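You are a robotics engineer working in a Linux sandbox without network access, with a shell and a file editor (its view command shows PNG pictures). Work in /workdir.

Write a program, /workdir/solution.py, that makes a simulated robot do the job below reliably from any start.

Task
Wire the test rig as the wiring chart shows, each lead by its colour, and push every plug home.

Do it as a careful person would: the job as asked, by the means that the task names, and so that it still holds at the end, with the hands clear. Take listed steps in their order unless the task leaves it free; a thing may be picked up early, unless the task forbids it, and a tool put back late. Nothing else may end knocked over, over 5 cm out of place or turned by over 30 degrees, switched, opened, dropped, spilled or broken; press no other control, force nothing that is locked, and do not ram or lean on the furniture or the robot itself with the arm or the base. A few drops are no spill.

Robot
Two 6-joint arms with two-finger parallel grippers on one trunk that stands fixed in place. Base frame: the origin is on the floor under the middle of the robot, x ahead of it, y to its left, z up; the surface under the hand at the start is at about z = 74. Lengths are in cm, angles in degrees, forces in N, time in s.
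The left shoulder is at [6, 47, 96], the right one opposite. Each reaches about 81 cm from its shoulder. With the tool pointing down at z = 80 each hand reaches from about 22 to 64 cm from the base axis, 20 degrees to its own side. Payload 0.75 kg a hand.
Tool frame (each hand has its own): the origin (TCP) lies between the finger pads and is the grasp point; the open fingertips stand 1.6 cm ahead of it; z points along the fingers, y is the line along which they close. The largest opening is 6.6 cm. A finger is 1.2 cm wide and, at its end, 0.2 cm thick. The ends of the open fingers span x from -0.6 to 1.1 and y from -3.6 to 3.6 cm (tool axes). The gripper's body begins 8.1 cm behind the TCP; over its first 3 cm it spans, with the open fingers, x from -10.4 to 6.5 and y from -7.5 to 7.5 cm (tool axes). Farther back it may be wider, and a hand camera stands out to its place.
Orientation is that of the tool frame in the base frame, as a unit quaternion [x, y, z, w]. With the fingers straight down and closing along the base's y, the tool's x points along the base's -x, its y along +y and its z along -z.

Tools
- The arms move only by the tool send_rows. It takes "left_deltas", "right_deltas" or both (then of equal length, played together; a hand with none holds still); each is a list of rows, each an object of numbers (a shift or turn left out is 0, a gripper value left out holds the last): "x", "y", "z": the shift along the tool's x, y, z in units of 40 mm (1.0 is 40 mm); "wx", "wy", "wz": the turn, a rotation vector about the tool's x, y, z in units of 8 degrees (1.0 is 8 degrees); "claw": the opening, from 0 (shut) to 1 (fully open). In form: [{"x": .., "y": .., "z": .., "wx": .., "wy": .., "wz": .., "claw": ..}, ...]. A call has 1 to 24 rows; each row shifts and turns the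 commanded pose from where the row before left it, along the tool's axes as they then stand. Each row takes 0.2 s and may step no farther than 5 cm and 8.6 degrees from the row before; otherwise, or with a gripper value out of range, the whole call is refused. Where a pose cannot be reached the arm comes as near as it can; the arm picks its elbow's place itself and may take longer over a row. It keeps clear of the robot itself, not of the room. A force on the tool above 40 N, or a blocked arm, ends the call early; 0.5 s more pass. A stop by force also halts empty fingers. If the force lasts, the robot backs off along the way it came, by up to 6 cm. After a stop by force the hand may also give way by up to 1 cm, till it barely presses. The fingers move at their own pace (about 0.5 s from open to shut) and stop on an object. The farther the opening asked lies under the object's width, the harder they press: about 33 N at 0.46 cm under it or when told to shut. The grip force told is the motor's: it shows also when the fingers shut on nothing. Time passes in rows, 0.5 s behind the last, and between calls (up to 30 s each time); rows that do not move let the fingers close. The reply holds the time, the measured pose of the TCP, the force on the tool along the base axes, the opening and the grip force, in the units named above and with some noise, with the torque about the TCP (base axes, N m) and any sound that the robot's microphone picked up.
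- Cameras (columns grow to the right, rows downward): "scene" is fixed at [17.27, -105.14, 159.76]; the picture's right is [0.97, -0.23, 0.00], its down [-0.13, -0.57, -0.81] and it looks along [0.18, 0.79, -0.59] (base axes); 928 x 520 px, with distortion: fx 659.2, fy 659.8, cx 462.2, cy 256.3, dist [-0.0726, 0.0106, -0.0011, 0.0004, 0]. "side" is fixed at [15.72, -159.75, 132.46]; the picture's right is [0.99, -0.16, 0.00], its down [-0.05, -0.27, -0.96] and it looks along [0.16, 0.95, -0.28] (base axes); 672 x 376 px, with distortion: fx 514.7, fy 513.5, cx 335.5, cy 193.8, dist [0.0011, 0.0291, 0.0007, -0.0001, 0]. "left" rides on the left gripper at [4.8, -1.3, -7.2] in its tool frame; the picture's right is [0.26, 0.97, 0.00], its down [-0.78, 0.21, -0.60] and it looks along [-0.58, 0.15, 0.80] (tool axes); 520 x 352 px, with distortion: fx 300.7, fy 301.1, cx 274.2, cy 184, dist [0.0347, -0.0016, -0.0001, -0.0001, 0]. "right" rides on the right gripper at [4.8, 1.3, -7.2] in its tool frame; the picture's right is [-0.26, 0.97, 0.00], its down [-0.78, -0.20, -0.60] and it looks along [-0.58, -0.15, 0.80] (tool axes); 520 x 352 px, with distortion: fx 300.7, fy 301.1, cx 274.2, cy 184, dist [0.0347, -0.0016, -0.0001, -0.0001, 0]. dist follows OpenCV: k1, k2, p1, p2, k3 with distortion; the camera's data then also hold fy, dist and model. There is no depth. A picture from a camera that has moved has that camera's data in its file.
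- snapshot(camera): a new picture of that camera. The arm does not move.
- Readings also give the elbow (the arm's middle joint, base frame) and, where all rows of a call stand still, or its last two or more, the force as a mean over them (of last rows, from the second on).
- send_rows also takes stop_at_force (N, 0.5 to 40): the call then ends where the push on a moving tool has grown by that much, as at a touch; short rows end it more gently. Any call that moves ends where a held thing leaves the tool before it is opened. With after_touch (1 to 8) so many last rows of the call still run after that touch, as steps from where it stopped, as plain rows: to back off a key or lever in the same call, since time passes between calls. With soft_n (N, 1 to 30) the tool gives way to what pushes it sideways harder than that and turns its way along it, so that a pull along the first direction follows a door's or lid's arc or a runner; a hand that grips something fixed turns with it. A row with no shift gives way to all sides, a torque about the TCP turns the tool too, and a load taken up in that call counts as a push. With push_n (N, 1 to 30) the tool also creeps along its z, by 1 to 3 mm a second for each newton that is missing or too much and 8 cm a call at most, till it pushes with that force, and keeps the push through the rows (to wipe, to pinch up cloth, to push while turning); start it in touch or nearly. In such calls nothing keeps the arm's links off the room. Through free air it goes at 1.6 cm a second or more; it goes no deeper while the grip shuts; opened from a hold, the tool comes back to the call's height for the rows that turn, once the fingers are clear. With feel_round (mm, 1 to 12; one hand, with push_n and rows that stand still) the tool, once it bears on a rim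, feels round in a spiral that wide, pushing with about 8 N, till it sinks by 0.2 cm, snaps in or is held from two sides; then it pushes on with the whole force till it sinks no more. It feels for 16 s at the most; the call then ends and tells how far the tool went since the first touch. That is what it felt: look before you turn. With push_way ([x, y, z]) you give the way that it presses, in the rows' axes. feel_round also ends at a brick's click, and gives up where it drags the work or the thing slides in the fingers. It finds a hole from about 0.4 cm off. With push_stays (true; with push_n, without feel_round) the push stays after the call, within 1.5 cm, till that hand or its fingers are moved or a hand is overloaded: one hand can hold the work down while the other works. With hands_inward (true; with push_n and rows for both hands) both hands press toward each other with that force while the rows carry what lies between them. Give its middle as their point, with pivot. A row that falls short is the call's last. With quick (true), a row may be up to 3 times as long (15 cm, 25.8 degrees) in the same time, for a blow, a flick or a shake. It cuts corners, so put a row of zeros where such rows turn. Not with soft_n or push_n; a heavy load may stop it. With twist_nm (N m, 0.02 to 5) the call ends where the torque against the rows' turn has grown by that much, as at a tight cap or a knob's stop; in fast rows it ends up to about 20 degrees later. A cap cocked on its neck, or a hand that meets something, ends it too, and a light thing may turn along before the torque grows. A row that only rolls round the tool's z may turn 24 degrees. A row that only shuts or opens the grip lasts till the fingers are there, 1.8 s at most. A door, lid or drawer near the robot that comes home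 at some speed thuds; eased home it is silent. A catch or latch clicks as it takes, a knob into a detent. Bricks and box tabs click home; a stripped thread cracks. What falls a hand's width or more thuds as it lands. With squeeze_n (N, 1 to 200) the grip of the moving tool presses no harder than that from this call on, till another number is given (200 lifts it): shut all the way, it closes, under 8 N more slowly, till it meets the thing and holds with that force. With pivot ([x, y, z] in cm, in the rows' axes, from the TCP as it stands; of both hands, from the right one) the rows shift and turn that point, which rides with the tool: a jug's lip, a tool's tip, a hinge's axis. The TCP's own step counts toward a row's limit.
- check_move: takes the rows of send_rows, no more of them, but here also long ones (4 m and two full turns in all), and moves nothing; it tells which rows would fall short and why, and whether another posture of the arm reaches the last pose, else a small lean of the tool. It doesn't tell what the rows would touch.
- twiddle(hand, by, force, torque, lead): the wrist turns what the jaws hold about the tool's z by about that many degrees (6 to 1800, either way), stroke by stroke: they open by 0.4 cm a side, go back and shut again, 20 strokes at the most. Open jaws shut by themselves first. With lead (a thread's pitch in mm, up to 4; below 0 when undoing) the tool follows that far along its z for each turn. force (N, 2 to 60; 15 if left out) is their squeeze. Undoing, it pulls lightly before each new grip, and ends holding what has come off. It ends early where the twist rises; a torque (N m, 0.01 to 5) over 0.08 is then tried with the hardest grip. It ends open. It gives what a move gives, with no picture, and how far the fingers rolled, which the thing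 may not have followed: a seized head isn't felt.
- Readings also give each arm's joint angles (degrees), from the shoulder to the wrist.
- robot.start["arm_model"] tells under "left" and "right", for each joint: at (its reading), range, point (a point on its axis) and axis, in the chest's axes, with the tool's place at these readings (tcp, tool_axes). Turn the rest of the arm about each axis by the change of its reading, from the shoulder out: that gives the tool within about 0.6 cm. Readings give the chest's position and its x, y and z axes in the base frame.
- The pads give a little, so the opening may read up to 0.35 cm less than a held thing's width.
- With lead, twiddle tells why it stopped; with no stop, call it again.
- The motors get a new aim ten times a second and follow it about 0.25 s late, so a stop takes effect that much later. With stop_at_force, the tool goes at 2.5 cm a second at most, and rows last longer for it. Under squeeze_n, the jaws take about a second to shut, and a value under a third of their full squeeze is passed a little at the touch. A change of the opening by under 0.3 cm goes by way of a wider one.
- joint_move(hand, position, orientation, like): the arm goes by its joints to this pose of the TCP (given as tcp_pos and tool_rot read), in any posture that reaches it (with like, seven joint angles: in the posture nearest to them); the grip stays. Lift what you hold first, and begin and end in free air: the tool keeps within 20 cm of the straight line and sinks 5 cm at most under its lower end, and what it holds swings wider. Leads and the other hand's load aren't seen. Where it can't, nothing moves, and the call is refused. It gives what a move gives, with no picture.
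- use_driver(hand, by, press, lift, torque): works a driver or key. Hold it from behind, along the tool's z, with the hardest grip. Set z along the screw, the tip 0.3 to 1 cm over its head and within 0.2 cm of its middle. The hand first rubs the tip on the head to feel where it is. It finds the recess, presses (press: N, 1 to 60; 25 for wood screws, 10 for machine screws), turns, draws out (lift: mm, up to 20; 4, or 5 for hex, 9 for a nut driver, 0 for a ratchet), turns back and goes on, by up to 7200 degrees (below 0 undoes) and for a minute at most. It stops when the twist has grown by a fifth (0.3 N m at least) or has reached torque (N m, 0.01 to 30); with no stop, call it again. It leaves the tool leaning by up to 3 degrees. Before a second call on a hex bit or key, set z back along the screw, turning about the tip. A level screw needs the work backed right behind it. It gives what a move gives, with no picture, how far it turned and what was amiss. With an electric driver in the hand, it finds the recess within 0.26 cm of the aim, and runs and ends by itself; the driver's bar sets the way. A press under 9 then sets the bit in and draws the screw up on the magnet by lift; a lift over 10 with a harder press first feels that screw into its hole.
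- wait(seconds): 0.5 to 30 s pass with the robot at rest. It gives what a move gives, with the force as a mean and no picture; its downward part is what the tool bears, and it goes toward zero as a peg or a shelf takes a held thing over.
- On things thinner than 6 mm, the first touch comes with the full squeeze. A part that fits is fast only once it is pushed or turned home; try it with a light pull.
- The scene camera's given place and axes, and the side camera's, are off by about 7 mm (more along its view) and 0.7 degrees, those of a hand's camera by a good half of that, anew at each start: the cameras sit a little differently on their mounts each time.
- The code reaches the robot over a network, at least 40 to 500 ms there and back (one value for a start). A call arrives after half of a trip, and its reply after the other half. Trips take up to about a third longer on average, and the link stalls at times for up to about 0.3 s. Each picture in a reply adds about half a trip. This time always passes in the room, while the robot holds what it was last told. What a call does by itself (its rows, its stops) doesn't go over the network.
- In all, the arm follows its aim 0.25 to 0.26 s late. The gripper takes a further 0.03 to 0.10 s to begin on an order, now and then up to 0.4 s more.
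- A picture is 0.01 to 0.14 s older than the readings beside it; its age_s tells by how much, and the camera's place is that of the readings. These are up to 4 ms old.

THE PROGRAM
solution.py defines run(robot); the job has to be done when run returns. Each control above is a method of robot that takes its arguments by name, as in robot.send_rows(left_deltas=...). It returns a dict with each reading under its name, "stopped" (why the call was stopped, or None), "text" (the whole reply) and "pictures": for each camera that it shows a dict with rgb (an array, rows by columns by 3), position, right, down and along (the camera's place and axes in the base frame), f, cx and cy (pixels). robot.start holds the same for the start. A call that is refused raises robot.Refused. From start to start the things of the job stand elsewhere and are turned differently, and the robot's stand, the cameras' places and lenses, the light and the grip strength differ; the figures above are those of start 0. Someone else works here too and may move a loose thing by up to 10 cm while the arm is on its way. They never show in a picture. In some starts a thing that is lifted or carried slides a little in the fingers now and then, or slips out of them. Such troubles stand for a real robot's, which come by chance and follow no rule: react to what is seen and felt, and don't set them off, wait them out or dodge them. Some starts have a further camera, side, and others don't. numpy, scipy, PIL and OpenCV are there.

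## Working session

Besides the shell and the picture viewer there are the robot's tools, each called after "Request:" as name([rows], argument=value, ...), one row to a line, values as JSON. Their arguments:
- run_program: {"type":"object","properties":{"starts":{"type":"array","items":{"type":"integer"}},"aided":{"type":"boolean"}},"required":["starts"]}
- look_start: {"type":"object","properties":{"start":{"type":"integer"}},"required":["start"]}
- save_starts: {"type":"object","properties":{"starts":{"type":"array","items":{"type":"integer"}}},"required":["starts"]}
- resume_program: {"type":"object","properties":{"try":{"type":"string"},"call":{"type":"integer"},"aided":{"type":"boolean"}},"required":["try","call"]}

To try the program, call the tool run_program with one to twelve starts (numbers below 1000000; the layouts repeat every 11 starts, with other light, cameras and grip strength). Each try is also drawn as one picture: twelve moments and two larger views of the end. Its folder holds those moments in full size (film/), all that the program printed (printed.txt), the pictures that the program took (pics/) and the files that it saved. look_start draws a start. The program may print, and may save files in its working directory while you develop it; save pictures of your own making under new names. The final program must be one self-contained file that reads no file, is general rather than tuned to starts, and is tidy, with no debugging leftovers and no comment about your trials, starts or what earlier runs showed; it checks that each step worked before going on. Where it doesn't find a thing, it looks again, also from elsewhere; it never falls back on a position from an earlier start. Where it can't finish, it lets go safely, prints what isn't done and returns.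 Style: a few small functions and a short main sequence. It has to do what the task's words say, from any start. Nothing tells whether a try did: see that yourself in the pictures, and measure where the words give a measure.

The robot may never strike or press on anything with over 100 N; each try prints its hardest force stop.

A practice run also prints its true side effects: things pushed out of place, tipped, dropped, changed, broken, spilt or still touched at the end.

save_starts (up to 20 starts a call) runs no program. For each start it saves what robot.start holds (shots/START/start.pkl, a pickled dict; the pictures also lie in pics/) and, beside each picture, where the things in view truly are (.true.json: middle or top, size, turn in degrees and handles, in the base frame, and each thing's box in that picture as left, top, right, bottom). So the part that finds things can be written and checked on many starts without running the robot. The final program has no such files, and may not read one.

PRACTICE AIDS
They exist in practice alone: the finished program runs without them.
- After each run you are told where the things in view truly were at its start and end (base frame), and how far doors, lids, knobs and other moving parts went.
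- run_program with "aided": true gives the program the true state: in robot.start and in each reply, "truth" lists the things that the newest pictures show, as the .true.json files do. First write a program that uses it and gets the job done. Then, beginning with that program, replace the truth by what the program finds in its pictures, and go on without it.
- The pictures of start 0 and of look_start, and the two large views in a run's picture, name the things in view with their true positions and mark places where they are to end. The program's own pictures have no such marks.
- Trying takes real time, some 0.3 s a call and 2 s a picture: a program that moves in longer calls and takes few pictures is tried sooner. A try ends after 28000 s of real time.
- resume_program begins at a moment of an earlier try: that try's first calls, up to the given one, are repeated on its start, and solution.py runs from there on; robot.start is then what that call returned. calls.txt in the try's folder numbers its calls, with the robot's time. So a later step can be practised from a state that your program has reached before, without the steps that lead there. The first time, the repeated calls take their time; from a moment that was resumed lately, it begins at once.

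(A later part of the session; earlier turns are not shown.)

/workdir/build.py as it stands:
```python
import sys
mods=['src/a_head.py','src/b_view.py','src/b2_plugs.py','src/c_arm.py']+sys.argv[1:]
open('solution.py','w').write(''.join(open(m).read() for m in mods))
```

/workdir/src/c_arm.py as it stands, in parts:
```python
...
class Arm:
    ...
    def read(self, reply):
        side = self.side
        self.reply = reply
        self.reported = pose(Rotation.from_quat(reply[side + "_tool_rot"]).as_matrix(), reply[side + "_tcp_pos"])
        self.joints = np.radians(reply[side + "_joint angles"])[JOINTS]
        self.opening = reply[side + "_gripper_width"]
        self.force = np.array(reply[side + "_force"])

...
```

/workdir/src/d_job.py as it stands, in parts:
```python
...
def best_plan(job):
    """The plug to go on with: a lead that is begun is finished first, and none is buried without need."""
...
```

```bash
cd /workdir && sed -n 1,420p src/d_job.py
```

```text
# ---------------------------------------------------------------- what is known

class Job:
    """The wiring, the sockets that are done, and where the loose plugs were last seen."""

    def __init__(self, robot):
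        self.arms = [Arm(robot, "left"), Arm(robot, "right")]
        self.wiring, self.done, self.states, self.plugs, self.views = {}, set(), {}, [], []
        self.setbacks, self.parked, self.last_seen, self.least_quality = Counter(), set(), {}, 0.42

    def sockets(self, colour):
        return [socket for socket, wanted in self.wiring.items() if wanted == colour]

    def open_sockets(self, colour=None):
        return [socket for socket, wanted in self.wiring.items() if socket not in self.done and colour in (None, wanted)]

    def anchors(self, colour):
        return [seated(socket) for socket in self.sockets(colour) if socket in self.done]

    def loose(self, colour):
        return [plug for plug in self.plugs if plug.colour == colour]

    def unseen(self):
        """The open sockets of leads that have a plug unaccounted for."""
        return [socket for socket in self.open_sockets()
                if len(self.loose(self.wiring[socket])) < len(self.open_sockets(self.wiring[socket]))]

    def forget(self, plug):
        self.last_seen[plug.colour] = plug.pose
        self.plugs = [other for other in self.plugs if other.colour != plug.colour or not overlap(plug, other)]

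    def park(self, arm):
        if arm not in self.parked:
            arm.travel(tool_pose((-24, 38 * arm.sign, 22)))
            self.parked.add(arm)

    def go(self, arm, target, opening=FULL_OPENING):
        """Takes an empty hand somewhere, with the other out of its way."""
        for other in self.arms:
            if other is not arm:
                self.park(other)
        self.parked.discard(arm)
        arm.travel(target, claw=opening)

    def glance(self, arm):
        """Takes a picture and refines the arm's calibration; gives it whole, and without fingers and seated plugs."""
        picture = arm.picture()
        picture.maps = colour_maps(arm.past_fingers(picture))
        seats = [carry(seated(socket), plug_hull(socket.kind)) for socket in self.done]
        view = arm.past_fingers(picture).without(np.linalg.inv(picture.pose), seats)
        arm.register(view)
        picture.pose = view.pose
        return picture, view

    def look(self, arm):
        """Notes how the seated plugs sit and where the loose ones lie."""
        picture, view = self.glance(arm)
        self.views = [view] + self.views[:19]
        for socket in list(self.done):
            state = socket_state(arm.past_fingers(picture), socket, self.wiring[socket])
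            self.states[socket] = state or self.states.get(socket)
            if state == "gone":
                print(f"The plug has come out of {socket.name}")
                note("GONE", socket.name)
                self.done.discard(socket)
                self.last_seen[self.wiring[socket]] = seated(socket, 3)
        for colour, kind in {self.wiring[socket]: socket.kind for socket in self.open_sockets()}.items():
            self.remember(view, colour, find_plugs(view, colour, kind, self.least_quality))
        return view

    def remember(self, view, colour, found):
        kept = [old for old in self.loose(colour) if all(distance(old.pose, new.pose) > 2.2 for new in found)
                and not shows_well(view, carry(old.pose, plug_hull(old.kind))).all()]
        self.last_seen.update((colour, old.pose) for old in self.loose(colour)
                              if all(distance(old.pose, other.pose) > 2.2 for other in found + kept))
        ranked = sorted(found + kept, key=lambda plug: -plug.quality - 0.25 * (plug.view is view))
        self.plugs = [plug for plug in self.plugs if plug.colour != colour] + ranked[:len(self.open_sockets(colour))]

    def colours_at(self, points):
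        """How much each point looks like each lead's colour, in the newest view that shows it."""
        found, wanted = np.full((len(COLOURS), *points.shape[:-1]), 0.2), np.ones(points.shape[:-1], bool)
        for view in self.views:
            shown = wanted & shows_well(view, points)
            found[:, shown] = colours_in(view, points[shown])
            wanted &= ~shown
            if not wanted.any():
                break
        return found


def plug_hull(kind):
    return np.r_[body_corners(kind), grid([-BODY / 2 - RELIEF], (-0.3, 0.3), (-0.3, 0.3))]


def shows_well(view, points):
    sight = view.pose[:3, 3] - points
    return view.sees(view.project(points)) & (np.hypot(sight[..., 0], sight[..., 1]) < 1.1 * sight[..., 2])


def colours_in(view, points):
    pixels = view.project(points)
    return np.array([sample(view.maps[colour], pixels) for colour in COLOURS])


def trace_cable(job, plug):
    """Follows a plug's cable; gives its length from the plug's middle, its frame and any lead that covers it there."""
    own, bends, ahead = COLOURS.index(plug.colour), np.linspace(-24, 24, 9), np.array([0.5, 1.0, 1.5, 2.0])
    point, yaw, trail = carry(plug.pose, (-1.8, 0, 0)), heading(plug.pose), []
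    for length in np.arange(2.3, 22, 0.5):
        ways = np.radians(yaw + bends)
        probes = point - ahead[:, None] * np.c_[np.cos(ways), np.sin(ways), np.full(9, 0.15)][:, None]
        probes[..., 2] = np.maximum(probes[..., 2], 0.25)
        shown = job.colours_at(probes)
        score = np.maximum(shown[own], 0.5 * shown.max(0)).mean(1) - 0.003 * abs(bends)
        best = score.argmax()
        if score[best] < 0.3:
            break
        point, yaw, here = probes[best, 0], yaw + bends[best], shown[:, best, 0]
        cover = COLOURS[here.argmax()] if here.max() > 0.5 > here[own] else None
        trail.append((length, shift(*point[:2]) @ turn("z", yaw - bends[best] / 2), cover))
    return trail


# ---------------------------------------------------------------- getting to know the place

def calibrate(job, arm):
    """Lets a hand learn its errors from its own fingers and from the rig's sockets."""
    for lean in (0, 8, -8):
        arm.forget()
        pictures = []
        for x, y, z, yaw, tilt in ((-16, 15, 12, -10, 20), (-13, 21, 9, -10, 28), (-16, 28, 12, 10, 12), (-13, 34, 9, 10, 16)):
            job.go(arm, tool_pose((x, y * arm.sign, z), yaw, tilt + lean))
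            pictures.append(arm.picture())
        mounted = arm.learn_mount(pictures)
        if sum(arm.register(arm.past_fingers(picture)) for picture in pictures) >= 3 and mounted:
            return
    raise Mishap(f"the {arm.side} hand's camera doesn't make out the rig")


def read_chart(job):
    """Reads the colour for each socket from the chart, from more places until it makes sense."""
    votes = {socket: Counter() for socket in SOCKETS}
    for arm in reversed(job.arms):
        for yaw in (-15, 0, -30):
            job.go(arm, tool_pose((-16, 6 * arm.sign, 24), yaw * arm.sign, 66))
            for socket, colour in zip(SOCKETS, symbol_colours(arm.past_fingers(arm.picture()))):
                votes[socket].update([colour] if colour else [])
            wiring = {socket: max(tally, key=tally.get) for socket, tally in votes.items() if tally}
            pairs = Counter((colour, socket.kind) for socket, colour in wiring.items())
            note("chart", list(wiring.values()))
            if len(wiring) == len(SOCKETS) and set(pairs.values()) == {2} and len(pairs) == len(set(wiring.values())):
                return wiring
    raise Mishap("the wiring chart can't be read")


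def survey(job, limit, turned=0):
    """Looks over the table, where missing plugs are likeliest first, until all loose plugs are known."""
    posts = [(arm, x, y * arm.sign) for arm in job.arms for x in (-14, -24) for y in (8, 24, 40)]
    for _ in range(limit):
        likely = [job.last_seen.get(job.wiring[socket], seated(socket, 5)) for socket in job.unseen()]
        if not likely or not posts:
            break
        post = min(posts, key=lambda each: min(distance(shift(each[1] + 5, each[2]), place) for place in likely)
                   + 12 * (each[0] in job.parked))
        posts.remove(post)
        arm, x, y = post
        job.go(arm, tool_pose((x, y, 17), turned - 10 * arm.sign, 0))
        job.look(arm)
    note("survey", " ".join("%s(%.0f,%.0f,%d)" % (p.colour[:2], *p.pose[:2, 3], heading(p.pose)) + "?" * int(p.quality < 0.6) for p in job.plugs), "missing", len(job.unseen()))


# ---------------------------------------------------------------- grips

# A grip's place along the lead, the tool's lean, and whether the hand faces the plug's nose.
Grip = namedtuple("Grip", "along tilt facing")
TILTS = (16, 12, 21, 26, 31, 35, 39, 42)
HOVER, SPARE = 4.0, 1.1
HAND = np.array([(x, y, -8.1) for x, half in ((-10.4, 2.5), (-2.5, 7.5), (2.5, 7.5), (6.5, 3.5)) for y in (-half, 0, half)])


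def on_cable(grip):
    return grip.along < -BODY / 2


def footing(plug):
    """The frame of a plug's underside; one that lies nearly flat is taken to lie on the table."""
    x, y, z = plug.pose[:3, 3] - (0, 0, MAKES[plug.kind].height / 2)
    if z < 0.3 and abs(dip(plug.pose)) < 7:
        return shift(x, y) @ turn("z", heading(plug.pose))
    middle = shift(*plug.pose[:3, 3]) @ turn("z", heading(plug.pose)) @ turn("y", dip(plug.pose))
    return shift(z=max(0.2 - z, 0)) @ middle @ shift(z=-MAKES[plug.kind].height / 2)


def grasp_pose(foot, grip, above=0.0):
    """The tool's pose with the fingertips on both sides of a lead, just over its underside."""
    sine, cosine = np.sin(np.radians(grip.tilt)), np.cos(np.radians(grip.tilt))
    height = TIP_Z * cosine + TIP_BACK * sine + (-0.08 if on_cable(grip) else 0.22)
    stance = shift(z=above) @ foot @ shift(grip.along) @ turn("z", 180 * grip.facing)
    return stance @ tool_pose((0.3 * cosine - 1.45 * sine, 0, height), 0, grip.tilt)


def usual_hold(kind, grip):
    """A plug's pose in the tool's frame after an exact grasp."""
    return np.linalg.solve(grasp_pose(np.eye(4), grip), shift(z=MAKES[kind].height / 2))


def fits(job, arm, tool, opening):
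    """Whether the arm reaches a pose, with its hand clear of the table, the devices and the plugs in them."""
    x, y, z = carry(tool, np.concatenate([HAND, *finger_solids(opening)])).T
    for _, middle, width, height, _, _ in DEVICES:
        if ((x > -0.15) & (abs(y - middle) < width / 2 + 1) & (z < height + 1.4)).any():
            return False
    for socket in job.done:
        if ((x > -BODY - RELIEF - 0.3) & (abs(y - socket.y) < 1.3) & (abs(z - SOCKET_Z) < 1.3)).any():
            return False
    return z.min() > -0.2 and abs(heading(tool @ turn("y", 180))) < 150 and arm.margin(tool) > 3


def can_grasp(job, arm, foot, kind, grip):
    return all(fits(job, arm, grasp_pose(foot, grip, above), MAKES[kind].width + SPARE) for above in (0, HOVER))


def can_insert(job, arm, socket, hold):
    return arm.sign * socket.y > -13 and fits(job, arm, seated(socket, -0.2) @ np.linalg.inv(hold), MAKES[socket.kind].width)


def nearer_first(job, y):
    return sorted(job.arms, key=lambda arm: -arm.sign * y)


def direct_grip(job, foot, socket, along):
    """An arm and a grip that can take a plug from this place right into the socket, or None."""
    for tilt in TILTS:
        grip = Grip(along, tilt, False)
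        for arm in nearer_first(job, foot[1, 3] + socket.y):
            if can_insert(job, arm, socket, usual_hold(socket.kind, grip)) and can_grasp(job, arm, foot, socket.kind, grip):
                return arm, grip
    return None


def any_grip(job, foot, kind, along):
    """An arm and a grip that can at least pick a lead up, to lay it down better, or None."""
    for facing in (False, True):
        for tilt in (2, 10, 18, 26) if along < -BODY / 2 else (26, 16, 8, 34):
            for arm in nearer_first(job, foot[1, 3]):
                if can_grasp(job, arm, foot, kind, Grip(along, tilt, facing)):
                    return arm, Grip(along, tilt, facing)
    return None


def crowding(plug, foot, along, views):
    """The risk that the fingers come down on another lead or take one along, as far as the views agree."""
    make, loose = MAKES[plug.kind], along < -BODY / 2
    side = (CABLE_WIDTH + 0.2 * (along > -3) if loose else make.width) / 2
    landing = grid(along + np.linspace(-0.66, 0.66, 5), np.outer((1, -1), side + np.array([0.25, 0.5, 0.8])), (0.2, 1.1, 2.0))
    if loose:
        between = grid(along + np.arange(-pull_back(along) - 1, 1.3, 0.4), (-0.3, 0.3), (0.3, 1.3))
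    else:
        between = grid(np.arange(-1.8, 2.3, 0.4), (-0.3, 0.3), make.height + np.array([0.2, 1.0]))
    points = carry(foot, np.r_[landing, between])
    weights = np.r_[np.where(abs(landing[:, 1]) > side + 0.7, 0.3, 1), np.ones(len(between))]
    taken = (colours_in(views[0], points) > 0.6) & views[0].sees(views[0].project(points))
    for view in views[1:]:
        taken[:len(HUES)] &= (colours_in(view, points)[:len(HUES)] > 0.3) | ~view.sees(view.project(points))
    eye, own = np.linalg.solve(plug.pose, views[0].pose)[:3, 3], taken[COLOURS.index(plug.colour)]
    own &= beside_body(carry(np.linalg.inv(plug.pose), points), eye, plug.kind, 0.2)
    own &= np.r_[(abs(landing[:, 1]) > 0.65) & (landing[:, 2] < 0.5 + (not loose)), np.zeros(len(between), bool)]
    count = weights @ taken.any(0)
    return 6 * count / (count + 5)


def pull_back(along):
    """How far a cable that is gripped there is drawn back before it is lifted."""
    return min(-along, 5.0)


def lift_height(along):
    return 4 - 0.7 * along


# ---------------------------------------------------------------- planning

Plan = namedtuple("Plan", "cost plug socket foot arm grip direct")


def socket_for(job, plug):
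    """The plug's socket; the two ends of a lead keep their order from left to right."""
    sockets = job.open_sockets(plug.colour)
    ends = [other.pose[1, 3] for other in job.loose(plug.colour)]
    if len(ends) < 2:
        return min(sockets, key=lambda socket: abs(socket.y - plug.pose[1, 3]))
    return sockets[0] if plug.pose[1, 3] >= np.mean(ends) else sockets[-1]


def hooking(job, plug, strands):
    """The harm in taking a plug over the cables of these sockets, when its own cable lies under them."""
    goal, (left, right) = socket_for(job, plug).y, job.sockets(plug.colour)
    beyond = [abs(goal - strand.y) for strand in strands if (plug.pose[1, 3] - strand.y) * (goal - strand.y) < 0]
    return 0.1 * max(beyond, default=0) * (1 + (left.y - right.y) / 15)


def final_loop(job, colour):
    """Roughly where a lead will lie once it is plugged in, as a closed outline."""
    left, right = job.sockets(colour)
    middle, half = np.array([-BODY - RELIEF, (left.y + right.y) / 2]), (left.y - right.y) / 2
    bight = np.mean([carry(plug.pose, (-15, 0, 0))[:2] for plug in job.loose(colour)], axis=0)
    way = unit(unit(bight - middle) - (0.7, 0)) * 0.9 * np.sqrt(max(CABLE_LENGTH ** 2 / 4 - half ** 2, 1))
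    angles = np.linspace(0, np.pi, 15)[:, None]
    loop = middle + np.cos(angles) * (0, half) + np.sin(angles) * way
    return np.r_[[(10, left.y)], loop, [(10, right.y)]].astype(np.float32)


def burying(job, colour, later):
    """The harm that a lead, once plugged in, does to the plugs of a later one."""
    harm, loop = 0.0, final_loop(job, colour)
    for plug in job.loose(later):
        inside = cv2.pointPolygonTest(loop, tuple(map(float, plug.pose[:2, 3])), True)
        harm += np.interp(abs(inside), (1.5, 4.5), (1.5, 0))
        harm += np.interp(inside, (-2, 2), (0, 1)) * (0.3 + hooking(job, plug, job.sockets(colour)))
    return harm


def regrets(job):
    """For each lead, the harm of the best order that begins with it."""
    colours = sorted({plug.colour for plug in job.plugs})
    harm = {pair: burying(job, *pair) for pair in permutations(colours, 2)}
    best = dict.fromkeys(colours, np.inf)
    for order in permutations(colours):
        best[order[0]] = min(best[order[0]], sum(harm[pair] for pair in combinations(order, 2)))
    return {colour: total - min(best.values()) for colour, total in best.items()}


def holds_to_try(job, plug, views):
    """Places to grip a plug or its cable, each with its cost, the cheapest first."""
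    trail, anchors = trace_cable(job, plug), job.anchors(plug.colour)
    places = [(extra, footing(plug), along) for along, extra in ((-0.4, 0), (-0.8, 0.3), (0.1, 0.4))]
    places += [(2 + 0.04 * length, frame @ shift(length), -length) for length, frame, _ in trail[:-3] if length < 17
               and all(10 < distance(shift(z=lift_height(-length)) @ frame, anchor) < CABLE_LENGTH + 2 - length for anchor in anchors)]
    holds = []
    for extra, foot, along in places:
        covers = {cover for length, _, cover in trail if length > -along}
        extra += sum(hooking(job, plug, set(job.sockets(cover)) & job.done) for cover in covers - {None})
        extra += job.setbacks[plug.colour, round(along / 3)]
        holds.append((extra + crowding(plug, foot, along, views), along, foot))
    return sorted(holds, key=lambda hold: hold[0])


def plan_for(job, plug, views):
    """The best way to get on with a plug, or None."""
    socket, best = socket_for(job, plug), None
    for cost, along, foot in holds_to_try(job, plug, views):
        if best and cost > best.cost:
            break
        direct = direct_grip(job, foot, socket, along) if along > -BODY / 2 else None
        way = direct or any_grip(job, foot, plug.kind, along)
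        cost += not direct and along > -BODY / 2
        if way and (not best or cost < best.cost):
            best = Plan(cost, plug, socket, foot, *way, bool(direct))
    return best


def best_plan(job):
    """The plug to go on with: a lead that is begun is finished first, and none is buried without need."""
    regret, choices = regrets(job), []
    for plug in job.plugs:
        socket, y = socket_for(job, plug), plug.pose[1, 3]
        rank = -2.0 if job.anchors(plug.colour) else regret[plug.colour]
        rank += sum(1.5 for twin in job.loose(plug.colour) if (y - twin.pose[1, 3]) * (socket.y - twin.pose[1, 3]) < 0)
        choices.append((rank + 0.01 * abs(socket.y - y) + job.setbacks[plug.colour], plug))
    best = (np.inf, None)
    for rank, plug in sorted(choices, key=lambda choice: choice[0]):
        plan = plan_for(job, plug, [plug.view]) if rank < best[0] else None
        if plan and rank + 0.6 * plan.cost + 0.3 * (plan.arm in job.parked) < best[0]:
            best = rank + 0.6 * plan.cost + 0.3 * (plan.arm in job.parked), plan
    note("regret", " ".join("%s%.1f" % (c[:2], r) for c, r in regret.items()))
    return best[1]


def free_place(job, plan):
    """A clear place to lay a held lead's plug down, from which it can be taken to its socket."""
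    plug, grip, goal = plan.plug, plan.grip, plan.socket.y
    yaws = np.copysign((60, 80), heading(plan.foot)) if grip.facing else (0, -25, 25, -50, 50)
    x, y, yaw = grid(np.arange(-21, -6, 1.5), np.arange(-46, 48, 1.5), yaws).T
    places = np.array([shift(*spot[:2]) @ turn("z", spot[2]) for spot in zip(x, y, yaw)])
    around = grid(np.arange(-3.5, 3.1, 0.5), np.arange(-2.25, 2.3, 0.5), [0.4])
    cells = job.colours_at(grid(np.arange(-27, 0, 0.25), np.arange(-52, 54, 0.25), [0.4])).max(0).reshape(108, -1)
    pixels = ((around @ places[:, :3, :3].transpose(0, 2, 1) + places[:, None, :3, 3])[..., 1::-1] + (52, 27)) * 4
    costs = 25 * sample(cells.astype(np.float32), pixels).mean(1) + 0.08 * np.maximum(plug.pose[0, 3] - x, 0)
    costs += 0.05 * abs(y - plug.pose[1, 3]) + 0.025 * abs(y - goal) + 0.004 * (abs(yaw) + abs(yaw - heading(plan.foot)))
    for place in places[np.argsort(costs)]:
        held = shift(z=lift_height(grip.along)) @ place @ shift(grip.along)
        if (all(distance(held, anchor) < CABLE_LENGTH - 5 + grip.along for anchor in job.anchors(plug.colour))
                and can_grasp(job, plan.arm, place, plug.kind, grip)
                and all(direct_grip(job, shift(1.5, side) @ place, plan.socket, -0.4) for side in (-2, 2))):
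            return place
    return plan.foot


# ---------------------------------------------------------------- handling the plugs

def aimed(target, yaw, tilt, ahead):
    """The tool's pose that has a target at this place in the tool's frame."""
    return tool_pose(target, yaw, tilt) @ shift(*-np.array(ahead))


def look_down(job, plan):
    """Looks at a plug and its cable from as steeply above as the arm can; gives the plan that follows, or None."""
    arm, target = plan.arm, carry(plan.plug.pose, (-3.5, 0, 0))
    aside = 20 * np.sin(7 * job.setbacks[plan.plug.colour])
    stances = [aimed(target, aside, tilt, (-6, 0, 17)) for tilt in (-10, 0, 10, 20, 30, 40)]
    job.go(arm, next((stance for stance in stances if arm.margin(stance) > 3), stances[-1]))
    view = job.look(arm)
    fresh = best_plan(job)
    if fresh and fresh.plug.view is view and shows_well(view, fresh.plug.pose[:3, 3]):
        return fresh
    if any(plug is plan.plug for plug in job.plugs):
        job.forget(plan.plug)
    return None
```

```bash
cd /workdir && sed -n 421,900p src/d_job.py; cat mk.sh; cat devnote.py devrec.py
```

```text
def look_close(job, plan):
    """Looks at a plug from where it will be gripped, which tells its height; gives the plan that follows, or None."""
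    plug, stance = plan.plug, grasp_pose(plan.foot, plan.grip)
    stance = pose(stance[:3, :3], plug.pose[:3, 3]) @ shift(1, 0, -7.4)
    job.go(plan.arm, shift(z=max(5.6 - stance[2, 3], 0)) @ stance)
    _, view = job.glance(plan.arm)
    found = plug_in_depth(view, plug)
    if found is None:
        job.setbacks[plug.colour, 0] += 0.8
        return None
    fresh = plan_for(job, plug._replace(pose=found), [plug.view, view])
    return fresh and fresh._replace(plug=fresh.plug if fresh.direct else plug)


def pick(job, plan):
    """Grips a plug or its cable; gives the plug's pose in the tool's frame."""
    arm, plug, grip = plan.arm, plan.plug, plan.grip
    width = CABLE_WIDTH + 0.2 if on_cable(grip) else MAKES[plug.kind].width
    job.states.clear()
    job.go(arm, grasp_pose(plan.foot, grip, HOVER), width + SPARE)
    for above in (2.4, 1.0, 0.0):
        arm.move(grasp_pose(plan.foot, grip, above), pace=0.8)
    short = arm.tool[2, 3] - grasp_pose(plan.foot, grip)[2, 3]
    note("down", arm.tool[:3, 3] - grasp_pose(plan.foot, grip)[:3, 3], arm.force)
    if short > 0.45:
        raise Mishap("a finger came down on something")
    hold = usual_hold(plug.kind, grip)
    hold[[0, 2], 3] = np.linalg.solve(arm.tool, plug.pose)[[0, 2], 3]
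    arm.grip(0)
    note("grip", arm.opening, width)
    if arm.opening < 0.12:
        raise Mishap("the fingers shut on nothing")
    if arm.opening > width + (0.2 if on_cable(grip) else 0.02):
        raise Mishap("the fingers caught more than they should")
    return hold


def holds_plug(arm, kind):
    return -0.25 < arm.opening - MAKES[kind].width < 0.05


def check_hold(job, arm, plug, hold):
    """Looks how the plug sits between the fingers now."""
    camera = arm.tool_in_camera()
    view = job.glance(arm)[0].without(camera, finger_solids(arm.opening, [-arm.sign])[:1], 2)
    found = held_plug(view, plug, camera @ hold)
    change = step_between(camera @ hold, found)
    note("hold", np.degrees(change[:3]), change[3:], arm.opening)
    return np.linalg.solve(camera, found)


def insert(arm, socket, hold, aside, above):
    """Leads a held plug's nose into a socket and pushes until it snaps home; tells whether it did.

    It comes in from above and from the side away from the shoulder, so that no joint has to reverse.
    """
    nose, outward = MAKES[socket.kind].nose, np.sign(socket.y - arm.shoulder[1])

    def at(depth, out=0.0, up=0.0):
        return shift(y=aside + out * outward) @ seated(socket, nose - depth, above + up) @ np.linalg.inv(hold)

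    for depth, out, up in ((-1.7, 0.55, 0.6), (-1.1, 0.3, 0.4), (-0.6, 0.12, 0.25), (-0.25, 0, 0.15)):
        arm.move(at(depth, out, up), pace=1.2)
    log = [arm.tool[:3, 3] - at(-0.25, 0, 0.15)[:3, 3]]
    arm.move(at(0, 0, 0.12), at(0.25), pace=0.15, push=3)
    for force in (6, 8, 10, 13, 17, 21):
        depth = (arm.tool @ hold)[0, 3] + BODY / 2 + nose
        log += [force, (arm.tool @ hold @ shift(BODY / 2 + nose))[:3, 3] - (0, socket.y, SOCKET_Z)]
        if force > 6 and depth < 0.025 * force:
            break
        arm.move(at(min(depth + 0.45, nose)), pace=0.2, push=force)
        if arm.heard("snap"):
            arm.move(at(nose))
            note("IN", (aside, above), *log)
            return True
    note("MISS", (aside, above), *log)
    arm.move(at(-2.4), pace=0.8)
    return False


def plug_in(job, plan, hold):
    """Brings a held plug to its socket and tries around the hole until it goes in; tells whether it did."""
    arm, socket, colour = plan.arm, plan.socket, plan.plug.colour
    waiting = seated(socket, MAKES[socket.kind].nose + 3.0, 2.5)
    backdrop = -8 * np.sign(socket.y) if LOOKALIKES.get(colour) == socket.face else 0
    height = TRAVEL_HEIGHT if job.anchors(colour) else TRAVEL_HEIGHT + 4
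    for tries in (((0, 0), (0, 0.15)), ((-0.2, 0), (0.2, 0)), ((0, -0.2), (0, 0.35)), ((-0.35, 0.1), (0.35, 0.1))):
        if not holds_plug(arm, socket.kind):
            return False
        arm.travel(shift(y=backdrop) @ waiting @ np.linalg.inv(hold), height)
        hold, height = check_hold(job, arm, plan.plug, hold), 0
        if not holds_plug(arm, socket.kind) or not can_insert(job, arm, socket, hold):
            return False
        if backdrop:
            arm.move(waiting @ np.linalg.inv(hold))
            job.glance(arm)
        if any(insert(arm, socket, hold, *offset) for offset in tries):
            return True
    return False


def let_go(arm):
    """Opens the fingers just enough and takes them up and away."""
    arm.grip(min(arm.opening + 1.4, FULL_OPENING))
    arm.move(shift(-0.5, 0, 2.5) @ arm.tool, pace=1.5)
    arm.move(shift(-2.5, 0, 2.5) @ arm.tool, pace=1.5, claw=FULL_OPENING)


def lay_down(job, plan):
    """Lays a held lead's plug down in a clear place; one held by its cable is first drawn out from under the others."""
    arm, grip, place = plan.arm, plan.grip, free_place(job, plan)
    note("lay", place[:2, 3], heading(place))
    height = lift_height(grip.along)
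    if on_cable(grip):
        back = plan.foot @ shift(-pull_back(grip.along))
        arm.move(grasp_pose(plan.foot, grip, 0.4), grasp_pose(back, grip, 1.5), grasp_pose(back, grip, height), pace=1.0)
    arm.travel(grasp_pose(place @ shift(-0.3 * grip.along), grip, height - 1))
    arm.move(grasp_pose(place, grip, 0.7 if on_cable(grip) else 0.25), pace=1.2)
    job.last_seen[plan.plug.colour] = place
    let_go(arm)
    return place


def carry_out(job, plan):
    """Takes a plug to its socket, or else lays it down where the next try is easier."""
    note("DO", plan.arm.side, plan.grip, plan.direct, plan.cost, plan.plug.pose[:3, 3], heading(plan.plug.pose), dip(plan.plug.pose))
    job.setbacks[plan.plug.colour, round(plan.grip.along / 3)] += 0.5 if on_cable(plan.grip) else 0
    hold = pick(job, plan)
    job.forget(plan.plug)
    if plan.direct and plug_in(job, plan, hold):
        job.done.add(plan.socket)
        job.setbacks[plan.plug.colour] = job.setbacks[plan.plug.colour, 0] = 0
        let_go(plan.arm)
    else:
        job.setbacks[plan.plug.colour] += 0.3 * plan.direct
        place = lay_down(job, plan)
        job.setbacks[plan.plug.colour, 0] *= 0.5
        job.plugs.append(plan.plug._replace(pose=place @ shift(z=0.6), view=job.views[0], quality=0))
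        job.go(plan.arm, aimed(carry(place, (-3.5, 0, 0)), 0, 0, (-6, 0, 17)))
    job.look(plan.arm)


def press_home(job, socket):
    """Grips a plug that may have worked loose in its socket and pushes it in again."""
    job.done.discard(socket)
    ways = [(arm, usual_hold(socket.kind, Grip(-0.4, tilt, False))) for tilt in TILTS for arm in nearer_first(job, socket.y)]
    arm, hold = next((way for way in ways if can_insert(job, way[0], socket, way[1])), ways[-1])
    tool = seated(socket, 0.2) @ np.linalg.inv(hold)
    job.go(arm, shift(-1, 0, HOVER) @ tool, MAKES[socket.kind].width + SPARE)
    for above in (1.2, 0):
        arm.move(shift(z=above) @ tool, pace=0.8)
    arm.grip(0)
    note("PRESS", socket.name, arm.opening)
    if holds_plug(arm, socket.kind):
        for force, ahead in ((6, 0.2), (10, 0.4), (14, 0.6), (0, 0.2)):
            arm.move(shift(ahead) @ tool, pace=0.3, push=force)
        job.done.add(socket)
    let_go(arm)
    job.states[socket] = None
    job.look(arm)


def recover(job):
    """Puts down whatever the hands hold and gets them clear."""
    for arm in set(job.arms) - job.parked:
        for step in (put_down, let_go, job.look):
            try:
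                step(arm)
            except Mishap as mishap:
                print(f"Trouble with the {arm.side} hand: {mishap}")


def put_down(arm):
    tool = arm.tool
    if 0.12 < arm.opening < 2.4 and tool[2, 3] > 5.5 and arm.reply[arm.side + "_grip_force"] > 10:
        back = shift(min(-9 - tool[0, 3], 0)) @ tool
        arm.move(back, shift(z=2.6 - tool[2, 3]) @ back, pace=1.5)


def attempt(job, plan):
    """Gets on with one plug; after a mishap the hands are emptied and clear."""
    try:
        fresh = look_down(job, plan)
        if fresh:
            plan = fresh
            fresh = plan if on_cable(plan.grip) else look_close(job, plan)
        if fresh:
            plan = fresh
            carry_out(job, plan)
        else:
            job.setbacks[plan.plug.colour] += 0.15
    except Mishap as mishap:
        print(f"Trouble with the {plan.plug.colour} lead: {mishap}")
        note("MISHAP", mishap)
        job.setbacks[plan.plug.colour] += 0.3
        job.setbacks[plan.plug.colour, round(plan.grip.along / 3)] += 1.2
        recover(job)


def wire_up(job):
    """Works through the plugs, looking for those that go missing, ever less choosily."""
    searches, missing = [(0, 0.42), (0, 0.42), (20, 0.35), (-20, 0.28), (10, 0.2)], len(job.unseen())
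    for step in range(45):
        if not job.open_sockets():
            return
        if job.plugs and len(job.unseen()) > missing:
            survey(job, 2)
        plan = best_plan(job)
        while not plan and searches:
            turned, job.least_quality = searches.pop(0)
            job.plugs = []
            survey(job, 12, turned)
            plan = best_plan(job)
        if not plan:
            return
        missing = len(job.unseen())
        note("PLAN", step, plan.plug.colour, plan.socket.name, np.round(plan.plug.pose[:2, 3]), "t", round(max(a.reply["time_s"] for a in job.arms)), round(time.process_time()))
        attempt(job, plan)


def inspect(job):
    """Looks at each seated plug once more and presses home any that isn't seen to be so; tells whether all were."""
    sound = True
    for socket in SOCKETS:
        arm = nearer_first(job, socket.y + 0.1)[0]
        for aside, yaw in ((-2.2, 0), (0, 25), (0, -25)):
            if socket in job.done and not job.states.get(socket):
                job.go(arm, aimed((-1.5, socket.y + aside, SOCKET_Z), yaw, 14, (-4, 0, 10)))
                job.look(arm)
        if socket in job.done and job.states.get(socket) != "home":
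            sound = False
            try:
                press_home(job, socket)
            except Mishap as mishap:
                print(f"Trouble at {socket.name}: {mishap}")
                recover(job)
    return sound and not job.open_sockets()


def run(robot):
    job = Job(robot)
    try:
        for arm in job.arms:
            calibrate(job, arm)
        job.wiring = read_chart(job)
        for _ in range(2):
            wire_up(job)
            if inspect(job):
                break
    except Mishap as mishap:
        print("Stopped:", mishap)
    for arm in job.arms:
        job.park(arm)
    for socket in SOCKETS:
        if socket not in job.done:
            print("Not wired:", socket.name)
#!/bin/bash
cd /workdir; python build.py src/d_job.py devnote.py devrec.py && python -m py_compile solution.py && python -m pyflakes solution.py 2>/dev/null | head

import time

NOTES=[]
def note(*a,quiet=False):
    def f(x):
        if isinstance(x,(float,np.floating)): return '%.2f'%x
        if isinstance(x,tuple): return '('+' '.join(map(f,x))+')'
        return str(x)
    if not quiet:
        n=len(REC.log)-1 if 'REC' in globals() else 0
        with open('notes.txt','a') as o: print(n,*map(f,a),file=o)
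def extra(r):
    t=' | '.join(l for l in r['text'].split('\n') if not l.startswith(('time_s','left','right','chest','stopped')))
    return t.replace('the left tool went since the first touch','went').replace('the right tool went since the first touch','went')+' | '+str(r['stopped']).split('): ')[-1].split(';')[0]

# ---- dev recorder
import pickle as _pickle, traceback as _tb
np.set_printoptions(precision=2, suppress=True, linewidth=200)
def _strip(r):
    r = dict(r)
    if r.get("pictures"):
        r["pictures"] = {k: {a: b for a, b in p.items() if a != "rgb"} for k, p in r["pictures"].items()}
    return r
class _Rec:
    def __init__(s, robot):
        s._r = robot; s.start = robot.start; s.Refused = robot.Refused; s.log = [("start", {}, _strip(robot.start))]
    def __getattr__(s, name):
        f = getattr(s._r, name)
        def call(**kw):
            try: r = f(**kw)
            except s.Refused as e:
                s.log.append((name, kw, {"refused": str(e)})); raise
            s.log.append((name, kw, _strip(r))); return r
        return call
_run = run
import builtins as _b
def run(robot):
    global REC
    REC = rec = _Rec(robot)
    try: _run(rec)
    except Exception: print(_tb.format_exc())
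    finally: _pickle.dump(rec.log, open("log.pkl", "wb"))
```

```bash
cd /workdir && ./mk.sh && ls runs | tail -5
```

```text
015_start2
015_start3
016_start0
016_start10
016_start7
```

Request:
run_program(starts=[0,1,2,3])

```text
start 0: the program ran to its end; ended at 26 s after 20 calls; force stops 0; side effects: none; picture: runs/017_start0/film.png
truly, at the start (base frame, cm): red lead middle [36.0, 39.3, 74.3]; red plug middle [48.0, 42.7, 74.6], turned -89.0 degrees; red plug middle [48.2, 36.5, 74.6], turned -89.0 degrees; orange lead middle [35.6, 17.8, 74.7]; orange plug middle [47.8, 17.9, 74.6], turned -101.0 degrees; orange plug middle [46.6, 11.8, 74.6], turned -101.0 degrees; blue lead middle [26.2, 18.0, 74.2]; blue plug middle [36.3, 25.8, 74.7], turned -67.0 degrees; blue plug middle [38.7, 20.1, 74.7], turned -67.0 degrees; white lead middle [34.0, -6.0, 74.3]; white plug middle [46.5, -5.1, 74.6], turned -100.0 degrees; white plug middle [45.4, -11.2, 74.6], turned -100.0 degrees; purple lead middle [39.1, 7.8, 74.3]; purple plug middle [51.6, 6.4, 74.6], turned -111.0 degrees; purple plug middle [49.4, 0.6, 74.6], turned -111.0 degrees; green lead middle [36.4, -37.9, 74.3]
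truly, at the end (base frame, cm): red lead middle [36.0, 39.3, 74.3]; red plug middle [48.0, 42.7, 74.6], turned -89.0 degrees; red plug middle [48.2, 36.5, 74.6], turned -89.0 degrees; orange lead middle [35.6, 17.8, 74.7]; orange plug middle [47.8, 17.9, 74.6], turned -101.0 degrees; orange plug middle [46.6, 11.8, 74.6], turned -101.0 degrees; blue lead middle [26.2, 18.0, 74.2]; blue plug middle [36.3, 25.8, 74.7], turned -67.0 degrees; blue plug middle [38.7, 20.1, 74.7], turned -67.0 degrees; white lead middle [34.0, -6.0, 74.3]; white plug middle [46.5, -5.1, 74.6], turned -100.0 degrees; white plug middle [45.4, -11.2, 74.6], turned -100.0 degrees; purple lead middle [39.1, 7.8, 74.3]; purple plug middle [51.6, 6.4, 74.6], turned -111.0 degrees; purple plug middle [49.4, 0.6, 74.6], turned -111.0 degrees; green lead middle [36.4, -37.9, 74.3]
Traceback (most recent call last):
  File "solution.py", line 1574, in run
    try: _run(rec)
         ~~~~^^^^^
  File "solution.py", line 1524, in run
    wire_up(job)
    ~~~~~~~^^^^^
  File "solution.py", line 1485, in wire_up
    plan = best_plan(job)
  File "solution.py", line 1221, in best_plan
    regret, choices = regrets(job), []
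                      ~~~~~~~^^^^^
  File "solution.py", line 1186, in regrets
    best[order[0]] = min(best[order[0]], sum(harm[pair] for pair in combinations(order, 2)))
                              ~~~~~^^^
IndexError: tuple index out of range

start 1: the program ran to its end; ended at 24 s after 20 calls; force stops 0; side effects: none; picture: runs/017_start1/film.png
truly, at the start (base frame, cm): red lead middle [33.1, 37.8, 74.3]; red plug middle [44.9, 42.1, 74.6], turned -85.0 degrees; red plug middle [45.5, 35.9, 74.6], turned -85.0 degrees; orange lead middle [37.8, 18.1, 74.8]; orange plug middle [50.1, 19.4, 74.6], turned -99.0 degrees; orange plug middle [49.1, 13.2, 74.6], turned -99.0 degrees; blue lead middle [29.7, 17.3, 74.3]; blue plug middle [41.8, 21.0, 74.7], turned -87.0 degrees; blue plug middle [42.1, 14.8, 74.7], turned -87.0 degrees; white lead middle [34.2, -5.6, 74.4]; white plug middle [47.0, -6.9, 74.6], turned -110.0 degrees; white plug middle [44.1, -12.6, 74.6], turned -108.0 degrees; purple lead middle [33.7, -1.0, 74.4]; purple plug middle [44.1, 6.1, 74.6], turned -73.0 degrees; purple plug middle [46.0, 0.2, 74.6], turned -72.0 degrees; green lead middle [34.8, -38.9, 74.3]
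truly, at the end (base frame, cm): red lead middle [33.1, 37.8, 74.3]; red plug middle [44.9, 42.1, 74.6], turned -85.0 degrees; red plug middle [45.5, 35.9, 74.6], turned -85.0 degrees; orange lead middle [37.8, 18.1, 74.8]; orange plug middle [50.1, 19.4, 74.6], turned -99.0 degrees; orange plug middle [49.1, 13.2, 74.6], turned -99.0 degrees; blue lead middle [29.7, 17.3, 74.3]; blue plug middle [41.8, 21.0, 74.7], turned -87.0 degrees; blue plug middle [42.1, 14.8, 74.7], turned -87.0 degrees; white lead middle [34.2, -5.6, 74.4]; white plug middle [47.0, -6.9, 74.6], turned -110.0 degrees; white plug middle [44.1, -12.6, 74.6], turned -108.0 degrees; purple lead middle [33.7, -1.0, 74.4]; purple plug middle [44.1, 6.1, 74.6], turned -73.0 degrees; purple plug middle [46.0, 0.2, 74.6], turned -72.0 degrees; green lead middle [34.8, -38.9, 74.3]
Traceback (most recent call last):
  File "solution.py", line 1574, in run
    try: _run(rec)
         ~~~~^^^^^
  File "solution.py", line 1524, in run
    wire_up(job)
    ~~~~~~~^^^^^
  File "solution.py", line 1485, in wire_up
    plan = best_plan(job)
  File "solution.py", line 1221, in best_plan
    regret, choices = regrets(job), []
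                      ~~~~~~~^^^^^
  File "solution.py", line 1186, in regrets
    best[order[0]] = min(best[order[0]], sum(harm[pair] for pair in combinations(order, 2)))
                              ~~~~~^^^
IndexError: tuple index out of range

start 2: the program ran to its end; ended at 25 s after 20 calls; force stops 0; side effects: none; picture: runs/017_start2/film.png
truly, at the start (base frame, cm): red lead middle [37.5, 41.0, 74.4]; red plug middle [50.2, 45.3, 74.6], turned -82.0 degrees; red plug middle [48.7, 40.0, 74.6], turned -80.0 degrees; orange lead middle [31.5, 15.1, 74.3]; orange plug middle [43.4, 19.3, 74.6], turned -85.0 degrees; orange plug middle [43.9, 13.1, 74.6], turned -85.0 degrees; blue lead middle [41.0, 33.4, 74.4]; blue plug middle [53.4, 33.9, 74.7], turned -103.0 degrees; blue plug middle [52.6, 27.8, 74.7], turned -102.0 degrees; white lead middle [38.5, -9.0, 74.3]; white plug middle [50.4, -5.4, 74.6], turned -87.0 degrees; white plug middle [50.7, -11.6, 74.6], turned -87.0 degrees; purple lead middle [40.2, 3.0, 74.3]; purple plug middle [52.0, 7.2, 74.6], turned -85.0 degrees; purple plug middle [52.6, 1.0, 74.6], turned -85.0 degrees; green lead middle [29.4, -33.2, 74.4]
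truly, at the end (base frame, cm): red lead middle [37.5, 41.0, 74.4]; red plug middle [50.2, 45.3, 74.6], turned -82.0 degrees; red plug middle [48.7, 40.0, 74.6], turned -80.0 degrees; orange lead middle [31.5, 15.1, 74.3]; orange plug middle [43.4, 19.3, 74.6], turned -85.0 degrees; orange plug middle [43.9, 13.1, 74.6], turned -85.0 degrees; blue lead middle [41.0, 33.4, 74.4]; blue plug middle [53.4, 33.9, 74.7], turned -103.0 degrees; blue plug middle [52.6, 27.8, 74.7], turned -102.0 degrees; white lead middle [38.5, -9.0, 74.3]; white plug middle [50.4, -5.4, 74.6], turned -87.0 degrees; white plug middle [50.7, -11.6, 74.6], turned -87.0 degrees; purple lead middle [40.2, 3.0, 74.3]; purple plug middle [52.0, 7.2, 74.6], turned -85.0 degrees; purple plug middle [52.6, 1.0, 74.6], turned -85.0 degrees; green lead middle [29.4, -33.2, 74.4]
Traceback (most recent call last):
  File "solution.py", line 1574, in run
    try: _run(rec)
         ~~~~^^^^^
  File "solution.py", line 1524, in run
    wire_up(job)
    ~~~~~~~^^^^^
  File "solution.py", line 1485, in wire_up
    plan = best_plan(job)
  File "solution.py", line 1221, in best_plan
    regret, choices = regrets(job), []
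                      ~~~~~~~^^^^^
  File "solution.py", line 1186, in regrets
    best[order[0]] = min(best[order[0]], sum(harm[pair] for pair in combinations(order, 2)))
                              ~~~~~^^^
IndexError: tuple index out of range

start 3: the program ran to its end; ended at 49 s after 28 calls; force stops 0; side effects: none; picture: runs/017_start3/film.png
truly, at the start (base frame, cm): red lead middle [34.0, 35.4, 74.4]; red plug middle [42.3, 44.9, 74.6], turned -59.0 degrees; red plug middle [45.6, 39.7, 74.6], turned -58.0 degrees; orange lead middle [33.7, 14.4, 74.3]; orange plug middle [44.4, 17.5, 74.6], turned -70.0 degrees; orange plug middle [46.5, 11.7, 74.6], turned -70.0 degrees; blue lead middle [29.1, 31.9, 74.4]; blue plug middle [41.9, 33.2, 74.7], turned -97.0 degrees; blue plug middle [40.7, 27.0, 74.7], turned -99.0 degrees; white lead middle [35.6, -5.9, 74.3]; white plug middle [47.4, -1.8, 74.6], turned -86.0 degrees; white plug middle [47.9, -8.0, 74.6], turned -86.0 degrees; purple lead middle [27.2, 9.1, 74.3]; purple plug middle [39.8, 8.7, 74.6], turned -106.0 degrees; purple plug middle [38.0, 2.7, 74.6], turned -106.0 degrees; green lead middle [34.8, -21.3, 74.3]
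truly, at the end (base frame, cm): red lead middle [34.0, 35.4, 74.4]; red plug middle [42.3, 44.9, 74.6], turned -59.0 degrees; red plug middle [45.6, 39.7, 74.6], turned -58.0 degrees; orange lead middle [33.7, 14.4, 74.3]; orange plug middle [46.5, 11.7, 74.6], turned -70.0 degrees; blue lead middle [29.1, 31.9, 74.4]; blue plug middle [41.9, 33.2, 74.7], turned -97.0 degrees; blue plug middle [40.7, 27.0, 74.7], turned -99.0 degrees; white lead middle [35.6, -5.9, 74.3]; white plug middle [47.4, -1.8, 74.6], turned -86.0 degrees; white plug middle [47.9, -8.0, 74.6], turned -86.0 degrees; purple lead middle [27.2, 9.1, 74.3]; purple plug middle [39.8, 8.7, 74.6], turned -106.0 degrees; purple plug middle [38.0, 2.7, 74.6], turned -106.0 degrees; green lead middle [34.8, -21.3, 74.3]; green plug middle [46.7, -25.4, 74.7], turned -123.0 degrees
Traceback (most recent call last):
  File "solution.py", line 1574, in run
    try: _run(rec)
         ~~~~^^^^^
  File "solution.py", line 1524, in run
    wire_up(job)
    ~~~~~~~^^^^^
  File "solution.py", line 1485, in wire_up
    plan = best_plan(job)
  File "solution.py", line 1221, in best_plan
    regret, choices = regrets(job), []
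                      ~~~~~~~^^^^^
  File "solution.py", line 1186, in regrets
    best[order[0]] = min(best[order[0]], sum(harm[pair] for pair in combinations(order, 2)))
                              ~~~~~^^^
IndexError: tuple index out of range
```

```bash
cd /workdir && python - <<'E'
import re
s=open('src/d_job.py').read()
s=s.replace("""        plan = best_plan(job)
        while not plan and searches:""","""        plan = best_plan(job)
        while not plan and searches:""")
s=s.replace("""    best = dict.fromkeys(colours, np.inf)
    for order in permutations(colours):
        best[order[0]] = min(best[order[0]], sum(harm[pair] for pair in combinations(order, 2)))
    return""","""    best = {first: min(sum(harm[pair] for pair in combinations((first, *rest), 2))
                       for rest in permutations(set(colours) - {first})) for first in colours}
    return""")
open('src/d_job.py','w').write(s)
E
./mk.sh
```

```text
(no output)
```

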